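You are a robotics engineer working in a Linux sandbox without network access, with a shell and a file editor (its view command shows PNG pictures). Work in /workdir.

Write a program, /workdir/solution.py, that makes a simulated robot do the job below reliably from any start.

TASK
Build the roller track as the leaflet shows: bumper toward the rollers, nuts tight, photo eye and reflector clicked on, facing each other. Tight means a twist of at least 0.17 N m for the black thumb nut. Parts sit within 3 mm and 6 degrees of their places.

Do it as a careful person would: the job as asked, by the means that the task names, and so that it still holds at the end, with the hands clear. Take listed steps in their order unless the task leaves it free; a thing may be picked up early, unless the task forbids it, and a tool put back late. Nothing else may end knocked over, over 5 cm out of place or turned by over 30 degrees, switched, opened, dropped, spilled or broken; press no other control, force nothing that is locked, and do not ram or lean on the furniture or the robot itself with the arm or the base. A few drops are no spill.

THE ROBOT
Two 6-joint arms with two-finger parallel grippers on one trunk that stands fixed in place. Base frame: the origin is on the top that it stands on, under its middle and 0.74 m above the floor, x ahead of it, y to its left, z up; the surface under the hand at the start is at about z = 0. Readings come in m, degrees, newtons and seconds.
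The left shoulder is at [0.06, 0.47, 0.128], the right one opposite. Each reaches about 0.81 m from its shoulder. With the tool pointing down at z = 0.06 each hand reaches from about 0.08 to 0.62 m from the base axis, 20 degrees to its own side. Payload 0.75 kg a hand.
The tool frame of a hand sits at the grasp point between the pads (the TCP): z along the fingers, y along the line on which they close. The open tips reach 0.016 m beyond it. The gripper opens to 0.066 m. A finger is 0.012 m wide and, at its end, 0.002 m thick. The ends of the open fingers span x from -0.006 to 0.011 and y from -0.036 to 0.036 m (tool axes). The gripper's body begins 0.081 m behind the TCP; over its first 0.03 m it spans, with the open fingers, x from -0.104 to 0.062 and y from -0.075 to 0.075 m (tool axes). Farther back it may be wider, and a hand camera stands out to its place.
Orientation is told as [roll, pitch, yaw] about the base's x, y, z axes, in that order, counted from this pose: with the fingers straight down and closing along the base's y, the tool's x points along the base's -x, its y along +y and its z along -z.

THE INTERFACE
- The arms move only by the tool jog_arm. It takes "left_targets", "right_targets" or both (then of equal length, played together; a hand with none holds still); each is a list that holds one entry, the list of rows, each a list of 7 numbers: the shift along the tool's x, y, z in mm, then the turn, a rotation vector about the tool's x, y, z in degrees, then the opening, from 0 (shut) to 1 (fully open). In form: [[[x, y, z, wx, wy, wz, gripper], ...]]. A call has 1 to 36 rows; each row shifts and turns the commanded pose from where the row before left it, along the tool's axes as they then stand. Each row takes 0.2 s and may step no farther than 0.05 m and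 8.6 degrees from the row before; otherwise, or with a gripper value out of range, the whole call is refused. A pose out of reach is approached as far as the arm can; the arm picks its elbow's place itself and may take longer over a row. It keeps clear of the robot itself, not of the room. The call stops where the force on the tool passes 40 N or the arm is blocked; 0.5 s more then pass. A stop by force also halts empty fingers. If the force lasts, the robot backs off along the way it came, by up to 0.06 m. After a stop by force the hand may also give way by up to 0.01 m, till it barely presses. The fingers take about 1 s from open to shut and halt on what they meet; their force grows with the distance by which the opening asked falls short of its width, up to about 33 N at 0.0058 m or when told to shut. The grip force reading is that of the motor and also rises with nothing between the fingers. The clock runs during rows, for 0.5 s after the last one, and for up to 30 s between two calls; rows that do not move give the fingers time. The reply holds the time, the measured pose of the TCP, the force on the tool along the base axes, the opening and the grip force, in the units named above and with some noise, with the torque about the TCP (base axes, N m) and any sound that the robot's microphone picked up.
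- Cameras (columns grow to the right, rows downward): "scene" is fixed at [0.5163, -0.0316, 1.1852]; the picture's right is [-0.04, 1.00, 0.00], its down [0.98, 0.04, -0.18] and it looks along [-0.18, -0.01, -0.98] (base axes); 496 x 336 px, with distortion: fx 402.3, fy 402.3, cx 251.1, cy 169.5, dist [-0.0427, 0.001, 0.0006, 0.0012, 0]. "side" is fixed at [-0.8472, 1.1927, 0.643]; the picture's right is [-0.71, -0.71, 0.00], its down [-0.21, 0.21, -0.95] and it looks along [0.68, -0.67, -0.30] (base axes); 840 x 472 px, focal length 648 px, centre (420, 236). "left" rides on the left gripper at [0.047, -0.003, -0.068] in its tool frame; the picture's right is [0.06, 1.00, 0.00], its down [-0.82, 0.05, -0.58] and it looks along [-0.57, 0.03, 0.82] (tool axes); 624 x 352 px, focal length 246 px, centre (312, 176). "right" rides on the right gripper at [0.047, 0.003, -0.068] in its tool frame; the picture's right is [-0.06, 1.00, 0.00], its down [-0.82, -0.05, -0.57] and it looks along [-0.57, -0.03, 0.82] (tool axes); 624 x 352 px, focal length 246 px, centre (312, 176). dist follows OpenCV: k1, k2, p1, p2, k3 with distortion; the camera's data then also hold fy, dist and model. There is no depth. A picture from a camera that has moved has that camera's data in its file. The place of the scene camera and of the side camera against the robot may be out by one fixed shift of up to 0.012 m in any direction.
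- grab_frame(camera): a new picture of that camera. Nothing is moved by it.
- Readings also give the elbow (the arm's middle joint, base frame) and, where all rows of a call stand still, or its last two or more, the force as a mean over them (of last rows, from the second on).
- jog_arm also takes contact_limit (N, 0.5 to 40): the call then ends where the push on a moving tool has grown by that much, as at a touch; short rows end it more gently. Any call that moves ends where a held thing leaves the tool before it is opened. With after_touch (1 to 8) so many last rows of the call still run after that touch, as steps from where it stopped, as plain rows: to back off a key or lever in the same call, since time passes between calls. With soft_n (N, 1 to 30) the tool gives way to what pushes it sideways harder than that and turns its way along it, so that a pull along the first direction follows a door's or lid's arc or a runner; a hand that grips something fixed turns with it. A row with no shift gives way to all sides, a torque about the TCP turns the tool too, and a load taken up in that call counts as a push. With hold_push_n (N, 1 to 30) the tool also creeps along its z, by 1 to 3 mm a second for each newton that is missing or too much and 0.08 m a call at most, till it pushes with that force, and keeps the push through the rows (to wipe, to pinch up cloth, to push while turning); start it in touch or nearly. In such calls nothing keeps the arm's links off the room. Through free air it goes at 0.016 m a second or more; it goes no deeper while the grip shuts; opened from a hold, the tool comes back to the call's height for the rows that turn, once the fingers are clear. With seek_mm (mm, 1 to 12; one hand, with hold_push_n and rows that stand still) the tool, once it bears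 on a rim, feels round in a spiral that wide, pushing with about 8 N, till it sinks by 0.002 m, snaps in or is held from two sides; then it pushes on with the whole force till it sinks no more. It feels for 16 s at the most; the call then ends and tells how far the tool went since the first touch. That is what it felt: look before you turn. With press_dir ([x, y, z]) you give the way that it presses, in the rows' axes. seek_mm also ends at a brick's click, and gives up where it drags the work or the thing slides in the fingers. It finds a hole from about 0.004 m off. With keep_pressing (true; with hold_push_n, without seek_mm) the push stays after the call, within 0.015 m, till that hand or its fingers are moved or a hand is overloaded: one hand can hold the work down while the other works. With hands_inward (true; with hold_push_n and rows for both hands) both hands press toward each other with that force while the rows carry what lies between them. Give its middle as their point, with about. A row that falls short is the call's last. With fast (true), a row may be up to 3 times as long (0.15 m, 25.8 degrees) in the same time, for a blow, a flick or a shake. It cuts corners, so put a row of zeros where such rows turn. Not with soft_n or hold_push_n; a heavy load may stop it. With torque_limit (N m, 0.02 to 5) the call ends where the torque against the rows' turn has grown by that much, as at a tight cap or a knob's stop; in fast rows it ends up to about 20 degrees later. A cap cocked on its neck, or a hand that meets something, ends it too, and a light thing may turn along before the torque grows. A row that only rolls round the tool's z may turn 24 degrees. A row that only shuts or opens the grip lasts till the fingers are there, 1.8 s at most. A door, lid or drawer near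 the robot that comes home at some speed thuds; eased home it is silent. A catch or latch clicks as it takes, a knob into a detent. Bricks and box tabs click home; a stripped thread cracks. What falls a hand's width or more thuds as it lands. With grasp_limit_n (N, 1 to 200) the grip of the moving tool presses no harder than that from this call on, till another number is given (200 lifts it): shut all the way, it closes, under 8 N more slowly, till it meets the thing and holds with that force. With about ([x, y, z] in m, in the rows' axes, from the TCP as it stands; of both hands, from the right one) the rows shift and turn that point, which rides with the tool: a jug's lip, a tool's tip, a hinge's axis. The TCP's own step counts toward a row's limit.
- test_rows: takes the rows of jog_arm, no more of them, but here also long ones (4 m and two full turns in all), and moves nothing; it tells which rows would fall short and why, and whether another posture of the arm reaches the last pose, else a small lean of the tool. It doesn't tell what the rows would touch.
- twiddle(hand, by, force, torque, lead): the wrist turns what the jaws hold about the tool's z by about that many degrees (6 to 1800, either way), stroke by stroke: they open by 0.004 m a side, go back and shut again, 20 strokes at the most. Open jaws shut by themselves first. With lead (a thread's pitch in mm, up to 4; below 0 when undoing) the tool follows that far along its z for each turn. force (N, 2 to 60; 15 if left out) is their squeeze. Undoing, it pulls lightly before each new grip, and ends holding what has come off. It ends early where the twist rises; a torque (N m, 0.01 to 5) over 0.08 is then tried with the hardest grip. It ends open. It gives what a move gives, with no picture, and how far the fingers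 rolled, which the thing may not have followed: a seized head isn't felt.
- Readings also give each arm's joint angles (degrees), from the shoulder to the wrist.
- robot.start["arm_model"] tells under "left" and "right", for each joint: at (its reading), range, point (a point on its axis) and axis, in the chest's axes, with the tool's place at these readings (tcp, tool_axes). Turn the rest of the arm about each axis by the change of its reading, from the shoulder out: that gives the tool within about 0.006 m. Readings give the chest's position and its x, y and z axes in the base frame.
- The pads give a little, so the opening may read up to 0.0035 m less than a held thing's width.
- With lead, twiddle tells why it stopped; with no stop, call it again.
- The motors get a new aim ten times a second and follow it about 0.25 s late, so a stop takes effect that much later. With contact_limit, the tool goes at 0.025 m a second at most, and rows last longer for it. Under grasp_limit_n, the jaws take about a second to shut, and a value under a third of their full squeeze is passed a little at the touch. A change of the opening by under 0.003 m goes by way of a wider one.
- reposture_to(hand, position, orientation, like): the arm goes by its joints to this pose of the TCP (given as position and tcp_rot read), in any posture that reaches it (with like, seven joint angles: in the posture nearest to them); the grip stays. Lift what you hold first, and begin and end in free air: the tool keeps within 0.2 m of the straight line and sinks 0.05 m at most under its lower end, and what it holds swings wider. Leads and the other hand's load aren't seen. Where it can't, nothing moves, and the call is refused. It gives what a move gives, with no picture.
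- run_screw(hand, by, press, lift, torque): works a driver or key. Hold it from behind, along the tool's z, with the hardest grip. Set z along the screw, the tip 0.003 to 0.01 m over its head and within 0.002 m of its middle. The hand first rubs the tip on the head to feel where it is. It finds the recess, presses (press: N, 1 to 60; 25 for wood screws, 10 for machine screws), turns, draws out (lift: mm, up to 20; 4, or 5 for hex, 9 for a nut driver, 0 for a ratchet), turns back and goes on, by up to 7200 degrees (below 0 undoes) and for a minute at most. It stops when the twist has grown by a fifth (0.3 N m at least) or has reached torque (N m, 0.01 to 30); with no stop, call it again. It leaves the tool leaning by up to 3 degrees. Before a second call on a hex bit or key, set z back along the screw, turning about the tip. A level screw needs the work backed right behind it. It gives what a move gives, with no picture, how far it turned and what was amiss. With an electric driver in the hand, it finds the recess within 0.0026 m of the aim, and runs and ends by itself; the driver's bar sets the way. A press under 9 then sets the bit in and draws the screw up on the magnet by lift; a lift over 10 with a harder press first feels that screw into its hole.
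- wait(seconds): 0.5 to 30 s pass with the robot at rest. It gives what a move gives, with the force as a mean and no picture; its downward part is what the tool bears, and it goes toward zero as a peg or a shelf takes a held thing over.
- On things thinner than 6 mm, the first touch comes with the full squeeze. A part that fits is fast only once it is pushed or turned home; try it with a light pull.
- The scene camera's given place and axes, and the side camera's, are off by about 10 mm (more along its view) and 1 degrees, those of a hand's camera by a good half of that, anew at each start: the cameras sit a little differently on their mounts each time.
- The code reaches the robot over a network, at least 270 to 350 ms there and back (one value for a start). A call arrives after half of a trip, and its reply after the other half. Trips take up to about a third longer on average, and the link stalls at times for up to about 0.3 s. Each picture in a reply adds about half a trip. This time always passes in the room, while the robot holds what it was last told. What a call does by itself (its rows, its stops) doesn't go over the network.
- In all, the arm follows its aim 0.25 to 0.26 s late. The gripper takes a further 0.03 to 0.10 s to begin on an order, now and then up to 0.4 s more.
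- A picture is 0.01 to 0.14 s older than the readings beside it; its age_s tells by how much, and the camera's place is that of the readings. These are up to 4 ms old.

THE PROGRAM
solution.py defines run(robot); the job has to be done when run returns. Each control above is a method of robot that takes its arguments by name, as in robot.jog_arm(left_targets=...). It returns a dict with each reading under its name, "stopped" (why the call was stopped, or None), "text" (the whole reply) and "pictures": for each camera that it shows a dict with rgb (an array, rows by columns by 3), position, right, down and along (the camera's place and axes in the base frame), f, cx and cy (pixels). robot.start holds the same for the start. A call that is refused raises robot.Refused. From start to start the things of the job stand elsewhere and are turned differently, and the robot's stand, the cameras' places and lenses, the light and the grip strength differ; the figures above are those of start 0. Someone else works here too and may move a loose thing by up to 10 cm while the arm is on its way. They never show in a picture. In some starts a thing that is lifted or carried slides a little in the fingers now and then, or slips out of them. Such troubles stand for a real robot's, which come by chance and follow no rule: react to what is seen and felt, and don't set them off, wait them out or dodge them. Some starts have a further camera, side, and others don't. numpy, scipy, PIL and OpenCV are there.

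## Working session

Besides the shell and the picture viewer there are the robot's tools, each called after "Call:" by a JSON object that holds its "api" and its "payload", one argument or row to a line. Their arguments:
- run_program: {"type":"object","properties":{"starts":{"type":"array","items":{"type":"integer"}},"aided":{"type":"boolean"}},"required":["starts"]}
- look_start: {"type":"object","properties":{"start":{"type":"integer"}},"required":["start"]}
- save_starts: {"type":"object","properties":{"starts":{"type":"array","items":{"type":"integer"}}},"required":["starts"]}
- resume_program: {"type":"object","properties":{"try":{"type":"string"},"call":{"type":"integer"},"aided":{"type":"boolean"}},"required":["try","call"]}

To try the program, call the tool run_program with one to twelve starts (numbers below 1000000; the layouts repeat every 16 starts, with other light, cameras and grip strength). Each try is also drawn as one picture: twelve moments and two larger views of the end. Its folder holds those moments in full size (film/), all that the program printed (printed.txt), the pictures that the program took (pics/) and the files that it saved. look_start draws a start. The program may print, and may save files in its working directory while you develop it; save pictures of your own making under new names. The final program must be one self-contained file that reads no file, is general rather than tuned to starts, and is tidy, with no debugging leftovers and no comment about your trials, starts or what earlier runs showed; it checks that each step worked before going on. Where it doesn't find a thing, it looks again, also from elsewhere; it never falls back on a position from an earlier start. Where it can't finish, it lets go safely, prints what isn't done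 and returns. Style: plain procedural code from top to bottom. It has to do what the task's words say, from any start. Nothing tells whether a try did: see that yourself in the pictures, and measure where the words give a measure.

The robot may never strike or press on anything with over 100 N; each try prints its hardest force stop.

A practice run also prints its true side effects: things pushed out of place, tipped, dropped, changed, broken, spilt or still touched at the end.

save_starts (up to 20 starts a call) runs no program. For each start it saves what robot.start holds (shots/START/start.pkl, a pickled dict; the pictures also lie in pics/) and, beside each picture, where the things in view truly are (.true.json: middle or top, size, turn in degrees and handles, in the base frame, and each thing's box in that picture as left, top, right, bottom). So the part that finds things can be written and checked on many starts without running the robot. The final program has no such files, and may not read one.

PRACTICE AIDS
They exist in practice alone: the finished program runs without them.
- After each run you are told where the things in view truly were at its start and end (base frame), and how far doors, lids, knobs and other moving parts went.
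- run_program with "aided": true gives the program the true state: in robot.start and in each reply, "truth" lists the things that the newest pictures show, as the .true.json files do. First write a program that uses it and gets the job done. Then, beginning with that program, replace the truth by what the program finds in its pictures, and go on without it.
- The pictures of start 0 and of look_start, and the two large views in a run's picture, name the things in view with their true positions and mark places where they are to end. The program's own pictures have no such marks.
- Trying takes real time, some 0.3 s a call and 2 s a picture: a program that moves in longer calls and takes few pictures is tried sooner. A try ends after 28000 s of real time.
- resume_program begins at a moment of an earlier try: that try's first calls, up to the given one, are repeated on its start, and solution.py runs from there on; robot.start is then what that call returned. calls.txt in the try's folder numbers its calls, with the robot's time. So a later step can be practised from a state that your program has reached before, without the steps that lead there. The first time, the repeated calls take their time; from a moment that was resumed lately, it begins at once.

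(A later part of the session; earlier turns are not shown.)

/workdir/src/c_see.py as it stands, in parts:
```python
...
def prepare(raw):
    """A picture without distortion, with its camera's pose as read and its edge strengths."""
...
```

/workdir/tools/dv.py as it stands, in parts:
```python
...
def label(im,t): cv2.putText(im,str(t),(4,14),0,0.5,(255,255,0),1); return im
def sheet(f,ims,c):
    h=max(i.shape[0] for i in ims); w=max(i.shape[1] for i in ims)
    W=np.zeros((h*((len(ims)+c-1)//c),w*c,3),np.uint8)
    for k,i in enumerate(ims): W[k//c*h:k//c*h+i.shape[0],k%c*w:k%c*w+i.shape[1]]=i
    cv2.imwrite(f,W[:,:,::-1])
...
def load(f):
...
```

```bash
cd /workdir; cat src/e_plan.py src/f_move.py
```

```text
# ---------------------------------------------------------------- the parts, and how to hold them

def grips(points, closings, approach, turns, depth, width, fee=0.0):
    """Tool poses in a part's frame, each with the width held and a cost. The fingertips reach depth beyond the point."""
    out = []
    for point in points:
        for closing in closings:
            for turn in turns:
                along = carry(spin(closing, turn), approach(closing))
                T = frame(np.cross(closing, along), along, point) @ pose((-3.2, 0, depth - 16))
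                out.append((T, width, fee + 0.6 * (turn / 45) ** 2 + (point[0] / 60) ** 2))
    return out


def kind(shape, count, handles, twins, entry, span):
    """Twins are the turns that leave a part as it was. It starts to go in, at x = +-span, when it is entry above its place."""
    points = cloud(shape)
    poses, widths, fees = (np.array(column) for column in zip(*handles))
    return dict(shape=shape, count=count, cloud=points, middle=(points.min(0) + points.max(0)) / 2, twins=np.array(twins),
                grips=poses, widths=widths, fees=fees, entry=entry, keys=np.outer((-span, span), X))


def bar_grips(height, depth, thickness):
    stations, leans = (0, -35, 35, -70, 70), np.arange(-45, 46, 7.5)
    return (grips([(x, 0, height) for x in stations], (Y, -Y), lambda closing: -Z, leans, depth, 14)
            + grips([(x, 0, thickness / 2) for x in stations], (Z, -Z), lambda closing: Y, leans, 2.5, thickness)
            + grips([(x, 0, thickness / 2) for x in stations], (Z, -Z), lambda closing: -Y, leans, 2.5, thickness))


def head_grips(across, along):
    leans = range(-90, 91, 10)
    return (grips([(0, 0, 21)], (Y, -Y), lambda closing: -Z, leans, 4, across)
            + grips([(0, 0, 21)], (X, -X), lambda closing: -Z, leans, 4, along, 0.5))


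ROUND = range(0, 360, 15)
HALF_TURN = [np.eye(4), spin(Z, 180)]
ROLLER_GRIPS = grips([(x, 0, 0) for x in (0, -18, 18, -36, 36)], [carry(spin(X, a), Y) for a in ROUND],
                     lambda closing: np.cross(X, closing), range(-45, 46, 15), 4.5, 20)
ROLLER_TWINS = [flip @ spin(X, a) for flip in HALF_TURN for a in ROUND]
KINDS = {
    'strip': kind(STRIP, 2, bar_grips(11, 6, 20), HALF_TURN, 48, 105),
    'steel roller': kind(ROLLER, 6, ROLLER_GRIPS, ROLLER_TWINS, 11, 65),
    'orange roller': kind(ROLLER, 2, ROLLER_GRIPS, ROLLER_TWINS, 11, 65),
    'end stop': kind(STOP, 1, grips([(x, 3, 41) for x in (0, -18, 18, -32, 32)], (Y, -Y), lambda closing: -Z, np.arange(-45, 46, 7.5), 6, 12),
                     [np.eye(4)], 33, 68),
    'rail': kind(RAIL, 2, bar_grips(8, 4.5, 12), HALF_TURN, 28, 105),
    'nut': kind(NUT, 4, grips([(0, 0, 8.5)], [carry(spin(Z, a), Y) for a in ROUND], lambda closing: -Z, range(-90, 91, 10), 4.5, 23.2),
                [spin(Z, a) for a in ROUND], 16, 0),
    'photo eye': kind(EYE, 1, head_grips(25.4, 25), [np.eye(4)], 9, 0),
    'reflector': kind(REFLECTOR, 1, head_grips(29.2, 17), [np.eye(4)], 9, 0)}
BED_CLOUD = cloud(BED)


def where(thing):
    """The pose of a thing, which is kept in the frame of what bears it: a hand, the bed or the table."""
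    base = tool(thing['on']) if thing['on'] in HANDS else world['bed'] if thing['on'] == 'bed' else np.eye(4)
    return base @ thing['pose']


def hand_over(thing, bearer):
    T = where(thing)
    thing.update(on=bearer, pose=np.eye(4))
    thing['pose'] = inv(where(thing)) @ T


def middle(thing):
    return carry(where(thing), KINDS[thing['kind']]['middle'])


def fixtures():
    """Points on what stands tall: the leaflet, the wall behind it, the camera's pole and the feet of the arms."""
    lean = world['pole'] * np.array([0.35, 0.35, 0.5])
    rod = solid([end + (x, y, 0) for end in (60 * Z, lean) for x in (-25, 25) for y in (-25, 25)])
    feet = [cylinder(x, y, radius, 0, top) for x, y, _ in SHOULDER.values() for radius, top in ((105, 15), (65, 130))]
    wall = moved(join(LEAFLET, block((172, 173), (-750, 750), (0, 480)), block((20, 170), (-150, 150), (0, 20))), world['leaflet'])
    return np.vstack([cloud(join(rod, cylinder(0, 0, 45, 0, 80), *feet), 8), cloud(wall, 12)])


def obstacles(but=None):
    things = [carry(where(t), KINDS[t['kind']]['cloud']) for t in world['things'] if t is not but and t['on'] not in HANDS]
    return np.vstack([world['fixtures'], carry(world['bed'], BED_CLOUD), *things])


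@functools.cache
def gripper(width, opening):
    """The solids of a hand whose fingers move between the width and the opening."""
    swept = zip(fingers(width)['solids'], fingers(opening)['solids'])
    return join(BODY, *(solid(np.vstack([a[0], b[0]])) for a, b in swept))['solids']


def clearance(T, solids, points, floor=0.0):
    """How far the solids, at T, stay from the points and from the floor, up to 20 mm."""
    least, local = 20.0, carry(inv(T), points)
    for corners, planes in solids:
        near = local[(local[:, 2] > corners[:, 2].min() - 20) & (local[:, 2] < corners[:, 2].max() + 20)]
        near = near[((near > corners.min(0) - 20) & (near < corners.max(0) + 20)).all(1)]
        least = min(least, 2 * (carry(T, corners)[:, 2].min() - floor), (near @ planes[:, :3].T + planes[:, 3]).max(1).min(initial=20))
    return least


def crowding(T, width, points, floor):
    """The cost of standing at T with the fingers around something this wide, and the best opening for it."""
    points = points[norm(points - carry(T, -70 * Z)) < 210]
    best = (-np.inf, width)
    for gap in (8, 5, 3.5, 2):
        if gap > best[0]:
            best = max(best, (min(gap, clearance(T, gripper(width, width + 2 * gap), points, floor)), width + 2 * gap))
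    return (np.inf if best[0] < -3 else (max(0, 6 - best[0]) / 3) ** 2), best[1]


def effort(hand, T, rise):
    """The cost of working at T and this far above it, for one pose or many. It counts a steep view as best."""
    slant = np.degrees(np.arccos(-T[..., 2, :3] @ MOUNT[hand][:3, 2]))
    lean = np.degrees(np.arccos(np.clip(-T[..., 2, 2], -1, 1)))
    cost = np.maximum(strain(hand, T), strain(hand, shifted(T, rise * Z))) * 2 + (np.maximum(0, slant - 50) / 15) ** 2
    return np.where(lean > 56, np.inf, cost + 0.3 * (lean / 45) ** 2)


def plan_place(hand, thing, grip, width, goal, points, bound=np.inf):
    """The best of the twin poses at a goal for a thing in this grip: its cost, the thing's pose and the opening."""
    twins = goal @ KINDS[thing['kind']]['twins']
    costs, best = effort(hand, twins @ grip, KINDS[thing['kind']]['entry'] + 10), (bound, None, None)
    for k in np.argsort(costs)[:12]:
        if costs[k] < best[0]:
            cost, opening = crowding(twins[k] @ grip, width, points, 0)
            best = min(best, (costs[k] + cost, twins[k], opening), key=lambda way: way[0])
    return best


def takings(thing, hand):
    """The cost of each grip on a thing as it lies, without regard to what is around it."""
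    its = KINDS[thing['kind']]
    return its['fees'] + effort(hand, where(thing) @ its['grips'], 45)


def puttings(thing, hand, goal):
    its = KINDS[thing['kind']]
    return effort(hand, (goal @ its['twins'])[:, None] @ its['grips'], its['entry'] + 10).min(0)


def hold(thing, hand, k, points):
    """One grip on a thing, with what it costs to get the fingers there."""
    its, T = KINDS[thing['kind']], where(thing)
    cost, opening = crowding(T @ its['grips'][k], its['widths'][k], points, max(0, carry(T, its['cloud'])[:, 2].min()))
    return dict(cost=cost, thing=thing, hand=hand, k=k, grip=its['grips'][k], width=its['widths'][k], opening=opening)


def plan_move(thing, goal, bound=25.0):
    """The best hand and grip for taking a thing straight to a goal, or None."""
    points, ways, best = obstacles(thing), [], None
    for hand in HANDS:
        taking = takings(thing, hand)
        ways += [(cost, taking[k], hand, k) for k, cost in enumerate(taking + puttings(thing, hand, goal))]
    for least, taking, hand, k in sorted(ways)[:150]:
        if least < bound - 0.05:
            way = hold(thing, hand, k, points)
            if least + way['cost'] < bound:
                putting, end, _ = plan_place(hand, thing, way['grip'], way['width'], goal, points, bound - taking - way['cost'])
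                if end is not None:
                    bound = taking + way['cost'] + putting
                    best = dict(way, cost=bound)
    return best


@functools.cache
def gripper_cloud(width):
    return cloud(dict(solids=gripper(width, width + 20)), 7)


def plan_meeting(its, left, right):
    """The cost, and a part's pose in the air, for holding it in these two grips at once."""
    a, b = its['grips'][[left, right]]
    room = clearance(inv(a) @ b, gripper(its['widths'][right], its['widths'][right] + 20), gripper_cloud(its['widths'][left]), -np.inf)
    between = frame(carry(a, -100 * Z) - carry(b, -100 * Z), -a[:3, 2] - b[:3, 2], (a[:3, 3] + b[:3, 3]) / 2)
    spots = np.array([pose((290, 0, 170), yaw * Z) for yaw in (90, 60, 120, 30, 150)]) @ inv(between)
    costs = 2 * strain('left', spots @ a) + 2 * strain('right', spots @ b) + 0.1 * np.arange(5)
    return (np.inf if room < 10 else costs.min() + (20 - room) / 5), spots[costs.argmin()]


def plan_handover(thing, goal, bound=25.0):
    """The best way to a goal with a change of hands in the air, or None."""
    its, points, best = KINDS[thing['kind']], obstacles(thing), None
    tips, bodies = its['grips'][:, :3, 3], (its['grips'] @ [0, 0, -100, 1])[:, :3]
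    apart = (norm(tips[:, None] - tips) > 30) & (norm(bodies[:, None] - bodies) > 135) & (its['grips'][:, :3, 2] @ its['grips'][:, :3, 2].T > -0.5)
    for giver, taker in (HANDS, HANDS[::-1]):
        taking, putting = takings(thing, giver), its['fees'] + puttings(thing, taker, goal)
        first = functools.cache(lambda k: hold(thing, giver, k, points))
        last = functools.cache(lambda k: plan_place(taker, thing, its['grips'][k], its['widths'][k], goal, points)[0] + its['fees'][k])
        least = np.where(apart, taking[:, None] + putting, np.inf)
        for a, b in zip(*np.unravel_index(np.argsort(least, None)[:2000], least.shape)):
            if least[a, b] < bound and taking[a] + first(a)['cost'] + last(b) < bound:
                cost, spot = plan_meeting(its, *((a, b) if giver == 'left' else (b, a)))
                cost += taking[a] + first(a)['cost'] + last(b)
                if cost < bound:
                    bound, best = cost, dict(first(a), cost=cost, meeting=spot, then=dict(hold(thing, taker, b, points), opening=its['widths'][b] + 20))
    return best


def places():
    """What the leaflet puts where, step by step, in the bed's frame."""
    return [[('strip', pose((0, y, 18.1))) for y in (-65, 65)],
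            [('orange roller' if k > 5 else 'steel roller', pose((35 * (k - 3.5), 0, 30.1), 90 * Z)) for k in range(8)],
            [('end stop', pose((161.9, 0, 9.4), 90 * Z))],
            [('rail', pose((0, y, 38.1))) for y in (-65, 65)],
            [('nut', pose((x, y, 50.1))) for x in (-105, 105) for y in (-65, 65)],
            [('photo eye', pose((42, -97, 36.7), 90 * Z)), ('reflector', pose((42, 97, 36.7), -90 * Z))]]


# ---------------------------------------------------------------- getting about and looking

def held(hand):
    return next((thing for thing in world['things'] if thing['on'] == hand), None)


def route(hand, a, b, bow):
    """Poses from a to b. The tool turns as the joints would turn it, and its way is bowed aside by the given vector."""
    first, last = joints_for(hand, a), joints_for(hand, b)
    nearest = min(250, *(norm((T[:3, 3] - SHOULDER[hand])[:2]) for T in (a, b)))
    path = []
    for share in np.linspace(0, 1, int(max(norm(b[:3, 3] - a[:3, 3]) / 33, np.abs(last - first).max() / 6.3)) + 2)[1:-1]:
        T = links(hand, first + share * (last - first))[-1]
        T[:3, 3] = a[:3, 3] + share * (b[:3, 3] - a[:3, 3]) + np.sin(np.pi * share) ** 0.7 * np.array(bow)
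        out = (T[:3, 3] - SHOULDER[hand]) * [1, 1, 0]
        path.append(within_reach(hand, shifted(T, unit(out) * max(0, nearest - norm(out)))))
    return [a] + path + [b]


def travel(hand, goal, grip=None, height=130):
    """Goes up, across and down to a pose, around whatever stands tall."""
    a, b = (within_reach(hand, shifted(T, max(0, height - T[2, 3]) * Z)) for T in (tool(hand), goal))
    solids, load = gripper(0, 66), held(hand)
    if load:
        points = KINDS[load['kind']]['cloud']
        solids = solids + moved(block(*zip(points.min(0), points.max(0))), load['pose'])['solids']
    best = (-np.inf, None)
    for bow in ((0, 0, 0), (-50, 0, 30), (50, 0, 30), (-110, 0, 70), (110, 0, 70), (-50, 0, 170)):
        path = route(hand, a, b, bow)
        rooms = [clearance(T, solids, world['fixtures']) for T in path]
        best = max(best, (min(rooms) - norm(bow) / 100, path), key=lambda way: way[0])
        if min(rooms) >= min(rooms[0], rooms[-1]) - 2:
            break
    return follow(hand, best[1] + [goal], grip)


def park(hand):
    """Takes a hand out of the way of the other one and of the scene camera."""
    T = pose((250, SHOULDER[hand][1], 270), 180 * Y)
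    if norm(tool(hand)[:3, 3] - T[:3, 3]) > 30:
        travel(hand, T)


def other(hand):
    return HANDS[hand == 'left']


def part_of_frame(thing):
    return thing['on'] == 'bed' and thing['kind'] in ('strip', 'rail')


def built():
    """The bed with the strips and rails that it already bears."""
    return join(BED, *(moved(KINDS[t['kind']]['shape'], t['pose']) for t in world['things'] if part_of_frame(t)))


def blocking(pic, things, bed=True):
    """The solids that may hide something in a picture."""
    shapes = [(KINDS[t['kind']]['shape'], where(t)) for t in things] + [(BED, world['bed'])] * bed
    if 'hand' in pic:
        hand = other(pic['hand'])
        shapes.append((join(BODY, fingers(arms[hand]['opening'])), tool(hand)))
    return [item for shape, T in shapes for item in moved(dict(shape, edges=[], tubes=[]), T)['solids']]


def observe(thing, pic, mm, degrees):
    """Matches a thing to a picture, and keeps its pose if it shows. A thing in the fingers moves mostly along the pads."""
    its, T = KINDS[thing['kind']], where(thing)
    if thing['on'] == pic['hand']:
        spread = loose(thing['pose'], carry(inv(thing['pose']), 10 * Z), mm * np.array([1, 0.4, 1]), degrees * np.array([0.5, 1, 0.4]))
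    else:
        spread = loose(T, its['middle'], mm, degrees)
    fit = hunt(pic, its['shape'], T, spread, blocking(pic, [t for t in world['things'] if t is not thing]))
    if fit['match'] > 0.36:
        thing['pose'] = thing['pose'] @ inv(T) @ fit['pose']
    return fit['match'] > 0.36
```

```bash
cd /workdir; cat src/h_work.py dev/hook.py dev/start.py dev/tru.py; cat dev/e12.py dev/e13.py
```

```text
# ---------------------------------------------------------------- taking, handing over and fitting

def set_grip(hand, opening):
    play(hand, [arms[hand]['aim']], opening)


def close_on(way):
    """From a little short of a grip, moves in and closes the fingers. Tells whether they hold the thing's width."""
    hand, thing = way['hand'], way['thing']
    grip = where(thing) @ way['grip']
    follow(hand, [grip @ pose(-35 * Z), grip @ pose(-19 * Z)], way['opening'], 15)
    hold_at(hand, grip @ pose(-19 * Z), min(1.5, (way['opening'] - way['width']) / 6), 2.5, 4, 16 * Z)
    follow(hand, [grip], mm=8, free=False)
    if carry(tool(hand), 16 * Z)[2] > carry(grip, 16 * Z)[2] + 1.5:
        follow(hand, [shifted(grip, -1 * Z)], free=False)
    log('at grip', unstep(inv(grip) @ tool(hand)))
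    set_grip(hand, 0)
    log('closed', arms[hand]['opening'], way['width'])
    if not -5 < arms[hand]['opening'] - way['width'] < 2.5:
        return False
    hand_over(thing, hand)
    thing['pose'] = shifted(thing['pose'], -(thing['pose'] @ way['grip'])[1, 3] * Y)
    thing['width'] = way['width']
    return True


def let_go(hand, opening):
    """Opens the fingers and draws them back."""
    set_grip(hand, opening)
    follow(hand, [tool(hand) @ pose(-25 * Z), shifted(tool(hand) @ pose(-35 * Z), 15 * Z)], mm=15)


def take(way):
    """Picks a thing up as planned. Gives False where a closer look or the fingers show that the plan won't do."""
    hand, thing = way['hand'], way['thing']
    park(other(hand))
    before = where(thing)
    travel(hand, within_reach(hand, before @ way['grip'] @ pose((25, 0, -55))), 50)
    pic = look(hand)
    if not observe(thing, pic, 4, 2):
        return False
    for near in world['things']:
        if near is not thing and near['on'] == 'table' and norm(carry(where(near), KINDS[near['kind']]['cloud']) - tool(hand)[:3, 3]).min() < 75:
            observe(near, pic, 3, 1.5)
    way = hold(thing, hand, way['k'], obstacles(thing))
    log('hold', way['cost'], way['opening'])
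    if not np.isfinite(way['cost']):
        return False
    if not close_on(way):
        let_go(hand, way['opening'])
        return False
    follow(hand, [shifted(tool(hand), 15 * Z), within_reach(hand, shifted(tool(hand), 55 * Z))], mm=15)
    observe(thing, look(hand), 1.5, 2)
    return True


def pass_across(way):
    """Gives the held thing to the other hand."""
    giver, thing, then = way['hand'], way['thing'], way['then']
    taker = other(giver)
    travel(giver, way['meeting'] @ inv(thing['pose']))
    travel(taker, where(thing) @ then['grip'] @ pose(-100 * Z), 50)
    follow(taker, [where(thing) @ then['grip'] @ pose(-45 * Z)], mm=25)
    if not observe(thing, look(taker), 4, 2):
        return False
    if not close_on(then):
        return False
    let_go(giver, way['width'] + 20)
    follow(giver, [tool(giver) @ pose(-50 * Z)])
    park(giver)
    return observe(thing, look(taker), 2, 3)


def above(thing, end, height, aside=(0, 0, 0)):
    """The tool's pose that holds a thing this high over its place on the bed."""
    return world['bed'] @ shifted(end, height * Z + aside) @ inv(thing['pose'])


def gaps(thing, end):
    """How far a thing's two key points are from their places, in the bed's axes."""
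    keys = KINDS[thing['kind']]['keys']
    return carry(inv(world['bed']) @ where(thing), keys) - carry(end, keys)


def sight_both(hand, thing):
    pic = look(hand)
    return observe(thing, pic, 1.5, 2), sight_bed(pic) > 0.36


def fit_in(hand, thing, place):
    its = KINDS[thing['kind']]
    entry = its['entry']
    cost, end, opening = plan_place(hand, thing, inv(thing['pose']), thing['width'], world['bed'] @ place, obstacles())
    end = inv(world['bed']) @ end
    log('place', cost, opening, 'lean', angle(above(thing, end, 0)[:3, 2], -Z))
    aside = unit(carry(inv(world['bed']), SHOULDER[hand]) - end[:3, 3]) * [30, 30, 0]
    travel(hand, above(thing, end, entry + 30, aside))
    sight_both(hand, thing)
    for attempt in range(3):
        follow(hand, [above(thing, end, entry + 7)], mm=20)
        sight_both(hand, thing)
        ok = hold_at(hand, above(thing, end, entry + 4), 0.6, 2, 5, carry(thing['pose'], its['keys']))
        log('hover', ok, gaps(thing, end).ravel())
        follow(hand, [above(thing, end, entry - 7)], mm=4, free=False)
        log('down', gaps(thing, end).ravel(), arms[hand]['force'])
        sight_both(hand, thing)
        log('seen', gaps(thing, end).ravel())
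        if gaps(thing, end)[:, 2].max() < entry - 3:
            break
        turns = np.linspace(0, 6 * np.pi, 30)
        follow(hand, [above(thing, end, entry - 7, 0.2 * t * np.array([np.cos(t), np.sin(t), 0])) for t in turns] + [above(thing, end, entry - 7)], free=False)
        sight_both(hand, thing)
        log('wiggled', gaps(thing, end).ravel())
        if gaps(thing, end)[:, 2].max() < entry - 3:
            break
        follow(hand, [shifted(tool(hand), 10 * Z)], mm=5, free=False)
    else:
        return None
    return end, opening


def seat(hand, thing, end, opening, push):
    follow(hand, [above(thing, end, -push)], mm=6, free=False)
    log('seated', gaps(thing, end).ravel(), arms[hand]['force'])
    hand_over(thing, 'table')
    let_go(hand, opening)
    thing['pose'] = world['bed'] @ end
    pic = look(hand)
    sight_bed(pic)
    thing['pose'] = world['bed'] @ end
    seen = observe(thing, pic, 1.5, 1)
    log('result', seen, gaps(thing, end).ravel())
    thing.update(on='bed', pose=end)
import pickle,time,sys,traceback,os
np.set_printoptions(precision=2,suppress=True,linewidth=200)
_LOG=open('log.txt','w',buffering=1)
_S=dict(n=0,pics=0,t=0,cur=None)
def log(*a): print(f"[{_S['n']} {_S['t']:.0f}s]",*a,file=_LOG)
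def down(x,y,z,yaw=0,pitch=0): return pose((x,y,z),(0,0,yaw))@pose(turn=(0,180+pitch,0))
def truth(name):
    return [t for t in world['truth'] if name in t['name']]
class _R:
    def __init__(s,r): s.r=r; s.start=r.start; s.Refused=r.Refused
    def __getattr__(s,k):
        f=getattr(s.r,k)
        def g(**a):
            r=f(**a); _S['n']+=1; _S['t']=r.get('time',_S['t'])
            if 'truth' in r: world['truth']=r['truth']['things'] if isinstance(r['truth'],dict) else r['truth']
            if k=='grab_frame':
                _flush(); _S['pics']+=1; p=r['pictures'][a['camera']]; _S['raw']=p
            elif k!='test_rows':
                h=a.get('hand') or ('left' if 'left_targets' in a else 'right')
                extra=[l for l in r['text'].split('\n') if not l.startswith(('left_','right_','time','chest')) and 'joints allow' not in l]
                if extra or _S.get('verbose'): log('  >',k,{x:v for x,v in a.items() if 'targets' not in x},'F',r[h+'_ft_force'],'M',r[h+'_moment'],'open',r[h+'_opening'],r[h+'_gripper_force'],' / '.join(extra))
            return r
        return g
def _flush():
    c=_S['cur']
    if c: pickle.dump(c,open(f"p{c['no']:03d}.pkl",'wb'))
    _S['cur']=None
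_look0=look
def look(hand):
    pic=_look0(hand); _S['cur']=dict(no=_S['pics'],call=_S['n'],raw=_S['raw'],hand=hand,pose=pic['pose'],mount=arms[hand]['mount'],opening=arms[hand]['opening'],fits=[]); return pic
_hunt0=hunt
def hunt(pic,shape,T,spread,others=(),**k):
    t=time.process_time(); f=_hunt0(pic,shape,T,spread,others,**k)
    name=([n for n,v in globals().items() if v is shape]+['BED'])[0]
    if _S['cur']: _S['cur']['fits'].append(dict(name=name,prior=inv(pic['pose'])@T,view=inv(pic['pose'])@f['pose'],spread=spread,match=f['match']))
    log(f"  p{_S['pics']} {name} m{f['match']:.2f} n{f['count']}",unstep(inv(T)@f['pose']),'sd',np.sqrt(np.diag(np.linalg.inv(f['told']+1e-4*np.eye(6)))).round(1),f"{time.process_time()-t:.1f}s"); return f
def checkpoint(name):
    pickle.dump((arms,{k:v for k,v in world.items() if k!='robot'},_S['n']),open(f'ck_{name}.pkl','wb')); log('CHECKPOINT',name)
def restore(robot,f):
    a,w,n=pickle.load(open('/workdir/runs/'+f,'rb')); arms.update(a); world.update(w,robot=robot); _S['n']=n
def dev(f):
    def run(robot):
        t=robot.start.get('truth')
        if t: world['truth']=t['things'] if isinstance(t,dict) else t
        try: f(_R(robot))
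        except Exception: log(traceback.format_exc()); print(traceback.format_exc()[-300:])
        _flush()
    return run
def view(hand,target,d,yaw,lean):
    T=down(0,0,0,yaw,35-lean); T[:3,3]=np.array(target)-T[:3,:3]@(MOUNT[hand][:3,3]+MOUNT[hand][:3,2]*d); return T
def tpose(t,dz=0): return pose(np.array(t['centre'])*1000+[0,0,dz],(0,0,t['yaw']))
def wspread(T,mm,deg):
    R=T[:3,:3].T; S=np.zeros((6,6)); S[:3,:3]=R*mm; S[3:,3:]=R*deg; return S

_hold0=hold_at
def hold_at(hand,T,mm=0.6,high=2.0,tries=6,point=(0,0,0)):
    e=[]; ok=False
    for k in range(tries+1):
        off=carry(tool(hand),np.reshape(point,(-1,3)))-carry(T,np.reshape(point,(-1,3))); e.append(off[norm(off[:,:2]).argmax()].round(1))
        if norm(off[:,:2]).max()<mm and np.abs(off[:,2]).max()<high: ok=True; break
        if k<tries: follow(hand,[T])
    log('  hold_at',ok,*e); return ok
exec(open('/workdir/dev/tru.py').read())
def aided_start(robot):
    begin(robot); world.update(pole=np.array(robot.start['pictures']['scene']['position'])*1000,leaflet=pose((540,0,0)))
    from_truth(world['truth']); B=world['bed']
    sc=prepare(robot.start['pictures']['scene'])
    f=max((hunt(sc,LEAFLET,T,loose(T,(0,0,0),np.array([20,35,5]),np.array([1,1,2]))) for T in (pose((x,0,0)) for x in (470,510,550))),key=lambda f:f['match'])
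    world['leaflet']=pose(f['pose'][:3,3]*[1,1,0],heading(f['pose'][:3,0])*Z); world['fixtures']=fixtures()
    for h in HANDS: park(h)
    for h,s in (('right',-1),('left',1)):
        for k,(x,yaw,lean) in enumerate(((-40,-s*40,10),(60,-s*110,20),(-40,s*20,20))):
            T=view(h,(B[0,3]+x,B[1,3]+s*40,20),230,yaw,lean); travel(h,within_reach(h,T)); pic=look(h)
            if k==0: log('mount',find_mount(h,pic),unstep(inv(MOUNT[h])@arms[h]['mount'])); pic.update(pose=tool(h)@arms[h]['mount'], fingers=moved(fingers(arms[h]['opening']), inv(arms[h]['mount']))['solids'])
            sight_bed(pic)
        park(h)
def fetch(name,place):
    for tries in range(3):
        goal=world['bed']@place; c=[t for t in world['things'] if t['kind']==name and t['on']=='table']
        ways=[w for w in (plan_move(t,goal) for t in c) if w]; way=min(ways,key=lambda w:w['cost'],default=None)
        if not way or way['cost']>5.5:
            ways=[w for w in (plan_handover(t,goal) for t in c) if w]; way=min(ways,key=lambda w:w['cost'],default=way)
        log('PLAN',name,way['hand'],way['cost'],'then' in way,where(way['thing'])[:3,3])
        if take(way): break
    else: raise Exception('no take')
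    if 'then' in way:
        if not pass_across(way): raise Exception('no pass')
    return way['thing']['on'],way['thing']
def order(stepk):
    return sorted(stepk,key=lambda p:-norm((world['bed']@p[1])[:2,3]-SHOULDER['right' if 'ro' in p[0] else 'left'][:2]))
def from_truth(L):
    world['things']=[]
    for t in L:
        c=np.array(t['centre'])*1000; n=t['name']; R=pose(c,(0,0,t['yaw']))
        if 'bed' in n: world['bed']=R@pose((-13.5,0,-33)); continue
        k={'white bearing strip':'strip','teal guide rail':'rail','steel roller':'steel roller','orange brake roller':'orange roller','yellow end stop':'end stop','black thumb nut':'nut'}[n]
        T={'strip':R@pose((0,0,-10)),'rail':R@pose((0,0,-6)),'end stop':R@pose((0,0,-26),(0,0,180))@pose(turn=(0,0,-90))@pose((0,-3,0)),'nut':R@pose((0,0,-6.5))}.get(k,R@pose(turn=(0,0,90)))
        if k=='end stop': T=pose(c-[0,3,26],(0,0,t['yaw']+90))
        world['things'].append(dict(kind=k,on='table',pose=T))
def over_nut(hand,place,roll,height):
    T=world['bed']@place@pose((0,0,height+16),180*Y)
    return T@spin(Z,roll-joints_for(hand,T)[5])
def roll(hand,by,per,**o):
    n=int(abs(by)/per)+1
    return play(hand,[arms[hand]['aim']@spin(Z,by*(k+1)/n) for k in range(n)],**o)
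@dev
def run(robot):
    restore(robot,'014_start0/ck_nut.pkl'); _S['verbose']=1
    hand='right'; thing=held(hand); place=places()[4][0][1]
    cost, end, opening = plan_place(hand, thing, inv(thing['pose']), thing['width'], world['bed'] @ place, obstacles()); end = inv(world['bed']) @ end
    for h in (9,6,4,2):
        follow(hand, [above(thing, end, h)], mm=3, free=False); log('down',h,gaps(thing,end)[0])
    hand_over(thing,'table'); set_grip(hand,36)
    def nut():
        pic=look(hand); sight_bed(pic); observe(thing,pic,2,1); g=gaps(thing,end)[0]; log('NUT',g); return g[2]
    z=nut()
    for k in range(9):
        T=over_nut(hand,place,-140,max(z,0)+3.5)
        if k==0: follow(hand,[T@spin(Z,210),T@spin(Z,140),T@spin(Z,70),T] if joints_for(hand,tool(hand))[5]>70 else [T@spin(Z,70),T])
        hold_at(hand,T,0.7,1.5,5,16*Z)
        play(hand,[arms[hand]['aim']],0,grasp_limit_n=12)
        a=joints_for(hand,tool(hand))[5]
        r=roll(hand,280,20,torque_limit=0.12); b=joints_for(hand,tool(hand))[5]; log('ROLLED',b-a,unstep(inv(world['bed']@place)@tool(hand))[:3])
        set_grip(hand,36); z=nut()
        if k in (2,5) or r['stopped']: checkpoint(f'k{k}')
        if r['stopped']: break
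        roll(hand,a-b,24)
def over_nut(hand,place,roll,height,off=0):
    T=world['bed']@place@pose((0,0,height+16),180*Y)
    return T@spin(Z,roll-joints_for(hand,T)[5])@pose(-off*X)
@dev
def run(robot):
    restore(robot,'015_start0/ck_k5.pkl'); _S['verbose']=1
    hand='right'; place=places()[4][0][1]; thing=min(world['things'],key=lambda t:norm(middle(t)-(world['bed']@place)[:3,3])); end=place
    def nut():
        pic=look(hand); world['doubt'][30:,30:]+=np.diag([.5,.5,.2])**2; sight_bed(pic); observe(thing,pic,1,1); g=gaps(thing,end)[0]; log('NUT',g,unstep(world['bed'])); return g[2]
    for k in range(5):
        a=joints_for(hand,tool(hand))[5]
        follow(hand,[over_nut(hand,place,r,4,2.5) for r in np.linspace(a,-140 if k<2 else -20,8)])
        hold_at(hand,over_nut(hand,place,-140 if k<2 else -20,4,2.5),0.7,1.5,5,16*Z)
        play(hand,[arms[hand]['aim']],0,grasp_limit_n=200)
        a=joints_for(hand,tool(hand))[5]
        r=follow(hand,[over_nut(hand,place,r,4,2.5) for r in np.arange(a,140 if k<2 else 20,6 if k<2 else 3)],free=False,torque_limit=(0.2,0.2,0.2,0.3,0.45)[k])
        b=joints_for(hand,tool(hand))[5]; log('ROLLED',b-a,unstep(inv(world['bed']@place)@tool(hand))[:3])
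        set_grip(hand,36); nut()
    hand_over(thing,'bed'); let_go(hand,36)
    world['things']+=[dict(kind='photo eye',on='table',pose=pose((312,501,0),155*Z)),dict(kind='reflector',on='table',pose=pose((143,260,0),145*Z))]
    checkpoint('eye')
    for name,place in places()[5]:
        hand,thing=fetch(name,place)
        r=fit_in(hand,thing,place)
        if not r: log('FAILED'); return
        end,opening=r
        for push in (0,2,4,6,8,10):
            follow(hand, [above(thing, end, -push)], mm=3, free=False); log('push',push,gaps(thing,end)[0])
        sight_both(hand,thing); log('seen',gaps(thing,end)[0])
        seat(hand,thing,end,opening,0)
```

```bash
cd /workdir; cat tools/dv.py tools/show.py tools/mk.py dev/leaf2.py dev/plan1.py dev/e11.py; ls shots/0 shots/0/pics; cat shots/0/pics/*scene.true.json | head -c 2500
```

```text
import os; os.environ['OPENBLAS_NUM_THREADS']='1'
import glob,pickle,sys,time,json
import numpy as np, cv2
np.set_printoptions(precision=2,suppress=True,linewidth=170)
for _f in sorted(glob.glob('/workdir/src/*.py')): exec(compile(open(_f).read(),_f,'exec'))
def draw(pic,items,s=2,gamma=0.7,others=()):
    im=cv2.resize((255*(pic['rgb']/255.)**gamma).astype(np.uint8),None,fx=s,fy=s,interpolation=cv2.INTER_CUBIC)
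    for it in items:
        shape,T=it[:2]; col=it[2] if len(it)>2 else (255,0,0)
        f=outline(pic,shape,T,others)
        if len(f)==0: continue
        for p in project(pic,carry(inv(pic['pose'])@T,f[:,:3])):
            cv2.circle(im,tuple(int(v) for v in ((p+.5)*s-.5)*16),int(8*max(1,s/2)),col,-1,cv2.LINE_AA,4)
    return im
def label(im,t): cv2.putText(im,str(t),(4,14),0,0.5,(255,255,0),1); return im
def sheet(f,ims,c):
    h=max(i.shape[0] for i in ims); w=max(i.shape[1] for i in ims)
    W=np.zeros((h*((len(ims)+c-1)//c),w*c,3),np.uint8)
    for k,i in enumerate(ims): W[k//c*h:k//c*h+i.shape[0],k%c*w:k%c*w+i.shape[1]]=i
    cv2.imwrite(f,W[:,:,::-1])
MOUNT0={h:frame(np.array([s*.0600,.9982,0]),np.array([-.574,s*.0345,.818]),[47,-s*3,-68]) for h,s in(('left',1),('right',-1))}
def rpy(a): return Rotation.from_euler('xyz',a,degrees=True).as_matrix()@np.diag([-1.,1,-1])
def stpose(st,h):
    T=np.eye(4); T[:3,:3]=rpy(st[h+'_tcp_rot']); T[:3,3]=np.array(st[h+'_position'])*1000; return T
def load(f):
    L=pickle.load(open(f,'rb')); P=[]; M={}
    for l in L:
        p=prepare(l['pic']); p.update(cam=l['cam'],tag=l['tag'],st=l['st'],truth=l.get('truth')); P.append(p)
        h=l['cam']
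        if h in MOUNT0:
            p['opening']=l['st'][h+'_opening']*1000
            if h not in M:
                p['pose']=MOUNT0[h]
                b=max((track(p,finger_edges(p['opening']),pose((0,0,z)),np.diag([4,3,3,.4,.4,.4])) for z in(-10,-5,0,5,10)),key=lambda f:f['match'])
                M[h]=inv(b['pose'])@MOUNT0[h]; print(h,'mount',unstep(b['pose']),b['match'])
            p['mount']=M[h]; p['tool']=p['read']@inv(MOUNT0[h]); p['pose']=p['tool']@M[h]
            p['fingers']=moved(fingers(p['opening']),inv(M[h]))['solids']
    return P
def wspread(T,centre,mm,deg):
    "spread in shape frame for world-axis shifts and turns about centre"
    R=T[:3,:3].T; c=carry(inv(T),centre); S=np.zeros((6,6)); S[:3,:3]=R*mm; S[3:,3:]=R*deg; S[:3,3:]=np.radians(np.cross(c,S[3:,3:].T)).T; return S
def shapefit(make,P0,pics,Ts,fixed=(),iters=4,reach=(3,2,2,1.5,1.5,1.5),others=None,sig=3):
    "joint fit of shape parameters and per-picture poses"
    p=dict(P0); K=[k for k in p if k not in fixed]; Ts=list(Ts)
    for it in range(iters):
        S=make(p); dS=[make(dict(p,**{k:p[k]+.002})) for k in K]
        H=np.zeros((len(K)+6*len(pics),)*2); g=np.zeros(len(H)); ms=[]
        for j,pic in enumerate(pics):
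            f=outline(pic,S,Ts[j],others[j] if others else (),gap=1.5); px,n,mv=linearise(pic,Ts[j],f); way,cl=nearest_edges(pic,px,n,reach[it]); Jp=np.einsum('ni,nij->nj',n,mv)
            eye=carry(inv(Ts[j]),pic['pose'][:3,3])
            def allpts(S):
                o=[np.vstack(S['edges'])[:,:6]]
                for a,b,r in S['tubes']:
                    ax=unit(b-a); out=eye-a-ax*((eye-a)@ax); near=min(.9,r/norm(out))
                    for s in(-1,1):
                        rim=r*(near*unit(out)+s*np.sqrt(1-near**2)*np.cross(ax,unit(out))); o.append(edge(a+rim,b+rim,Z,Z)['edges'][0][:,:6])
                return np.vstack(o)
            A=allpts(S); from scipy.spatial import cKDTree; idx=cKDTree(A).query(f)[1]
            J=np.zeros((len(f),len(H))); J[:,len(K)+6*j:][:,:6]=Jp
            for k,s in enumerate(dS):
                B=allpts(s)
                if len(B)==len(A): J[:,k]=((B-A)[idx,:3]*Jp[:,:3]).sum(1)/.002
            w=cl/(1+(way/(.4*reach[it]))**2)**2; H+=(J.T*w)@J; g+=(J.T*w)@way; ms.append(np.mean(cl*np.exp(-(way/.8)**2)))
        H[range(len(K)),range(len(K))]+=1/sig**2; H+=np.eye(len(H))*1e-3
        d=np.linalg.solve(H,g)
        for k,v in zip(K,d): p[k]+=v
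        Ts=[T@step(v) for T,v in zip(Ts,d[len(K):].reshape(-1,6))]
    sd=np.sqrt(np.diag(np.linalg.inv(H)))
    print(' '.join(f'{k}={p[k]:.2f}({s:.2f})' for k,s in zip(K,sd)),np.array(ms))
    return p,Ts
def loadp(run,no):
    d=glob.glob('/workdir/runs/'+run+'*')[0]; r=pickle.load(open(f'{d}/p{int(no):03d}.pkl','rb')); p=prepare(r['raw']); p['no']=no; p['rec']=r
    if 'mount' in r: p.update(pose=r['pose'],hand=r['hand'],fingers=moved(fingers(r['opening']),inv(r['mount']))['solids'])
    return p
def ray(p,u,v): return p['pose'][:3,:3]@np.r_[(np.array([u,v])-p['centre'])/p['f'],1]
def ground(p,u,v,z=0): r=ray(p,u,v); o=p['pose'][:3,3]; return o+r*(z-o[2])/r[2]
def tri(*obs):
    A=np.zeros((3,3)); b=np.zeros(3)
    for p,u,v in obs: r=unit(ray(p,u,v)); M=np.eye(3)-np.outer(r,r); A+=M; b+=M@p['pose'][:3,3]
    return np.linalg.solve(A,b)
# show.py rundir scale cols nos... -> v/a.png  (red: fit, green: prior with -p; -n no overlay)
exec(open('/workdir/tools/dv.py').read())
A=[a for a in sys.argv[1:] if not a.startswith('-')]; d=glob.glob('/workdir/runs/'+A[0]+'*')[0]; s=float(A[1]); c=int(A[2]); ims=[]
for no in A[3:]:
    no,*crop=no.split(':')
    r=pickle.load(open(f'{d}/p{int(no):03d}.pkl','rb')); p=prepare(r['raw']); p['pose']=np.eye(4)
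    if 'mount' in r: p['fingers']=moved(fingers(r['opening']),inv(r['mount']))['solids']
    it=[(globals()[f['name']],f['view'],(255,0,0) if f['match']>.36 else (255,0,255)) for f in r['fits']]
    if '-p' in sys.argv: it=[(globals()[f['name']],f['prior'],(0,255,0)) for f in r['fits']]+it
    if '-n' in sys.argv: it=[]
    z=float(crop[2]) if crop else s; im=draw(p,it,z)
    if crop:
        w,h=int(624*s),int(352*s); u=int(np.clip(float(crop[0])*z-w/2,0,im.shape[1]-w)); v=int(np.clip(float(crop[1])*z-h/2,0,im.shape[0]-h)); im=im[v:v+h,u:u+w].copy()
    ims.append(label(im,f"{no} c{r['call']} "+' '.join(f"{f['name'][:3]}{f['match']:.2f}" for f in r['fits'][:6])))
sheet('/workdir/v/a.png',ims,c)
# mk.py experiment.py : solution.py = src/* + dev/hook.py + experiment
import glob,sys
s=''.join(open(f).read() for f in sorted(glob.glob('/workdir/src/*.py')))
if len(sys.argv)>1: s+='\n\n'+open('/workdir/dev/hook.py').read()+'\n\n'+''.join(open(f).read() for f in sys.argv[1:])
compile(s,'solution.py','exec'); open('/workdir/solution.py','w').write(s)
exec(open('/workdir/tools/dv.py').read())
def pics(s): return {k:prepare(v) for k,v in pickle.load(open(f'shots/{s}/start.pkl','rb'))['pictures'].items()}
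def make(p): return box((0,1.5),(-p['w'],p['w']),(0,p['h']))
PP=[];Ts=[]
P0=dict(w=210,h=300)
for s in (0,2,3,4,5,9,10,14):
    a=pics(s)['scene']; best=None
    for x in (470,510,550):
        T=pose((x,0,0))@pose(turn=(0,33,0)); f=hunt(a,make(P0),T,wspread(T,T[:3,3],np.array([20,35,5]),np.array([1,2,3])))
        if best is None or f['match']>best['match']: best=f
    print(s,round(best['match'],2),unstep(best['pose'])); PP.append(a); Ts.append(best['pose'])
p,Ts=shapefit(make,P0,PP,Ts,fixed=('w',),iters=5,sig=10)
for T in Ts: print(unstep(T))
sheet('v/a.png',[draw(a,[(make(p),T)],1,1) for a,T in zip(PP,Ts)],4)
exec(open('/workdir/tools/dv.py').read())
exec(open('/workdir/dev/tru.py').read())
for s in map(int,sys.argv[1:]):
    seen={}
    for f in sorted(glob.glob(f'shots/{s}/pics/*.true.json')):
        for t in json.load(open(f))['things']: seen[(t['name'],tuple(t['centre']))]=t
    sc=prepare(pickle.load(open(f'shots/{s}/start.pkl','rb'))['pictures']['scene'])
    world.update(errors=np.zeros(33),pole=sc['pose'][:3,3],leaflet=pose((540,0,0))); from_truth(list(seen.values())); world['fixtures']=fixtures()
    t0=time.time(); out=[]
    for stepk in places()[:1]+places()[2:4]:
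        stepk=sorted(stepk,key=lambda p:-norm((world['bed']@p[1])[:2,3]-SHOULDER['right' if 'ro' in p[0] else 'left'][:2]))
        for name,T in stepk:
            c=[plan_move(t,world['bed']@T,6 if name!='nut' else 25) or plan_handover(t,world['bed']@T) for t in world['things'] if t['kind']==name and t['on']=='table']
            if not c: continue
            c=[p for p in c if p]
            if not c: out.append(name[:3]+':NONE'); world['things'].append(dict(kind=name,on='bed',pose=T)); continue
            p=min(c,key=lambda p:p['cost']); lean=lambda T:angle(T[:3,2],-Z)
            out.append(f"{name[:3]}:{p['hand'][0]}{p['cost']:.1f}/{lean(where(p['thing'])@p['grip']):.0f},{'H%.0f,%.0f,%.0f'%(p['grip'][0,3],p['then']['grip'][0,3],lean(p['then']['grip'])) if 'then' in p else ''},g{(p['opening']-p['width'])/2:.0f}")
            if name!='nut': p['thing'].update(on='bed',pose=T)
    print(s,f'{time.time()-t0:.0f}s',' '.join(out))
@dev
def run(robot):
    restore(robot,'013_start0/ck_s0.pkl')
    for n,stepk in ((2,places()[2]),(3,places()[3])):
        for name,place in order(stepk):
            hand,thing=fetch(name,place)
            r=fit_in(hand,thing,place)
            if not r: log('FAILED'); return
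            seat(hand,thing,*r,2)
        checkpoint(f's{n}')
    _S['verbose']=1
    place=places()[4][0][1]
    its=KINDS['nut']; its['fees']=its['fees']+5*(its['grips'][:,2,2]>-0.999)
    hand,thing=fetch('nut',place); entry=16
    cost, end, opening = plan_place(hand, thing, inv(thing['pose']), thing['width'], world['bed'] @ place, obstacles())
    end = inv(world['bed']) @ end
    travel(hand, above(thing, end, entry + 30)); sight_both(hand, thing)
    follow(hand, [above(thing, end, entry + 7)], mm=20); sight_both(hand, thing)
    hold_at(hand, above(thing, end, entry + 4), 0.6, 2, 8, thing['pose'][:3,3]); log('nut in hand',unstep(thing['pose']))
    checkpoint('nut')
    for h in (entry-1,entry-4,entry-7):
        follow(hand, [above(thing, end, h)], mm=3, free=False); log('down',h,gaps(thing,end)[0])
    sight_both(hand,thing); log('seen',gaps(thing,end)[0])
    for k in range(4):
        r=note(robot.twiddle(hand=hand,by=720,force=15,torque=0.25,lead=1)); lose_aim(hand)
        log(r['stopped'],unstep(inv(world['bed']@end)@tool(hand)))
        if thing['on']==hand: hand_over(thing,'table')
        pic=look(hand); sight_bed(pic); observe(thing,pic,3,2); log('nut',gaps(thing,end)[0])
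shots/0:
pics
start.pkl

shots/0/pics:
000_left.json
000_left.png
000_left.true.json
000_right.json
000_right.png
000_right.true.json
000_scene.json
000_scene.png
000_scene.true.json
000_side.json
000_side.png
000_side.true.json
{"time_s": 0.0, "things": [{"name": "roller track bed", "centre": [0.335, -0.007, 0.033], "size": [0.327, 0.22, 0.066], "yaw": 9.0, "tilt": 0, "foot_top_z": [0.0, 0.066], "box": [224, 121, 297, 240]}, {"name": "white bearing strip", "centre": [0.426, 0.314, 0.018], "size": [0.285, 0.014, 0.02], "yaw": 178.0, "tilt": 0, "foot_top_z": [0.008, 0.028], "box": [370, 165, 380, 269]}, {"name": "teal guide rail", "centre": [0.36, 0.393, 0.014], "size": [0.285, 0.014, 0.012], "yaw": 0.0, "tilt": 0, "foot_top_z": [0.008, 0.02], "box": [398, 145, 406, 245]}, {"name": "white bearing strip", "centre": [0.458, 0.251, 0.018], "size": [0.285, 0.014, 0.02], "yaw": 0.0, "tilt": 0, "foot_top_z": [0.008, 0.028], "box": [349, 175, 356, 279]}, {"name": "teal guide rail", "centre": [0.36, 0.348, 0.014], "size": [0.285, 0.014, 0.012], "yaw": 0.0, "tilt": 0, "foot_top_z": [0.008, 0.02], "box": [383, 144, 390, 244]}, {"name": "steel roller", "centre": [0.275, -0.299, 0.018], "size": [0.02, 0.138, 0.02], "yaw": -110.0, "tilt": 11, "foot_top_z": [0.006, 0.03], "box": [151, 132, 173, 175]}, {"name": "steel roller", "centre": [0.201, -0.189, 0.01], "size": [0.02, 0.138, 0.02], "yaw": 85.0, "tilt": 0, "foot_top_z": [0.0, 0.02], "box": [196, 108, 209, 154]}, {"name": "steel roller", "centre": [0.573, -0.467, 0.01], "size": [0.02, 0.138, 0.02], "yaw": 151.0, "tilt": 0, "foot_top_z": [0.0, 0.02], "box": [73, 241, 114, 269]}, {"name": "steel roller", "centre": [0.371, -0.294, 0.018], "size": [0.02, 0.138, 0.02], "yaw": 0.0, "tilt": 5, "foot_top_z": [0.007, 0.029], "box": [136, 181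, 185, 190]}, {"name": "steel roller", "centre": [0.56, -0.332, 0.01], "size": [0.02, 0.138, 0.02], "yaw": -57.0, "tilt": 101, "foot_top_z": [-0.002, 0.023], "box": [130, 230, 154, 276]}, {"name": "steel roller", "centre": [0.446, -0.519, 0.01], "size": [0.02, 0.138, 0.02], "yaw": -173.0, "tilt": 0, "foot_top_z": [0.0, 0.02], "box": [56, 203, 105, 213]}, {"name": "orange brake roller", "centre": [0.074, -0.285, 0.01], "size": [0.02, 0.138, 0.02], "yaw": 172.0, "tilt": 0, "foot_top_z": [0.0, 0.02], "box": [161, 82, 196, 95]}, {"name": "orange brake roller", "centre": [0.411, -0.171, 0.014], "size": [0.02, 0.138, 0.02], "yaw": 178.0, "tilt": 99, "foot_top_z": [-0.003, 0.031], "box": [182, 188, 224, 215]}, {"name": "yellow end stop", "centre": [0.426, 0.208, 0.034], "size": [0.012, 0.136, 0.052], "yaw": -90.0, "tilt": 0, "foot_top_z": [0.008, 0.06], "box": [335, 188, 343, 239]}, {"name": "black thumb nut", "centre": [
```

View /workdir/start0/pics/000_scene.png

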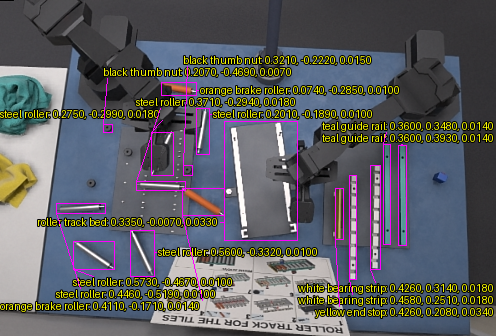

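```bash
cd /workdir; cat > /tmp/s.py <<'E'
exec(open('/workdir/tools/dv.py').read())
ims=[]
for s in range(16):
    a=prepare(pickle.load(open(f'shots/{s}/start.pkl','rb'))['pictures']['scene'])
    ims.append(label(a['rgb'].copy(),s))
sheet('v/a.png',ims,4)
E
python /tmp/s.py; ls runs; ls runs/016_start0 | head -50
```

```text
002_start0
003_start0
004_start13
004_start15
004_start3
004_start4
005_start13
005_start4
006_start0
007_start0
008_start0
009_start0
010_start0
011_start0
011_start4
012_start0
013_start0
013_start4
014_start0
015_start0
016_start0
calls.txt
ck_eye.pkl
film
film.png
log.txt
p001.pkl
p002.pkl
p003.pkl
p004.pkl
p005.pkl
p006.pkl
p007.pkl
p008.pkl
p009.pkl
p010.pkl
p011.pkl
p012.pkl
p013.pkl
p014.pkl
p015.pkl
p016.pkl
p017.pkl
p018.pkl
p019.pkl
pics
printed.txt
solution.py
```

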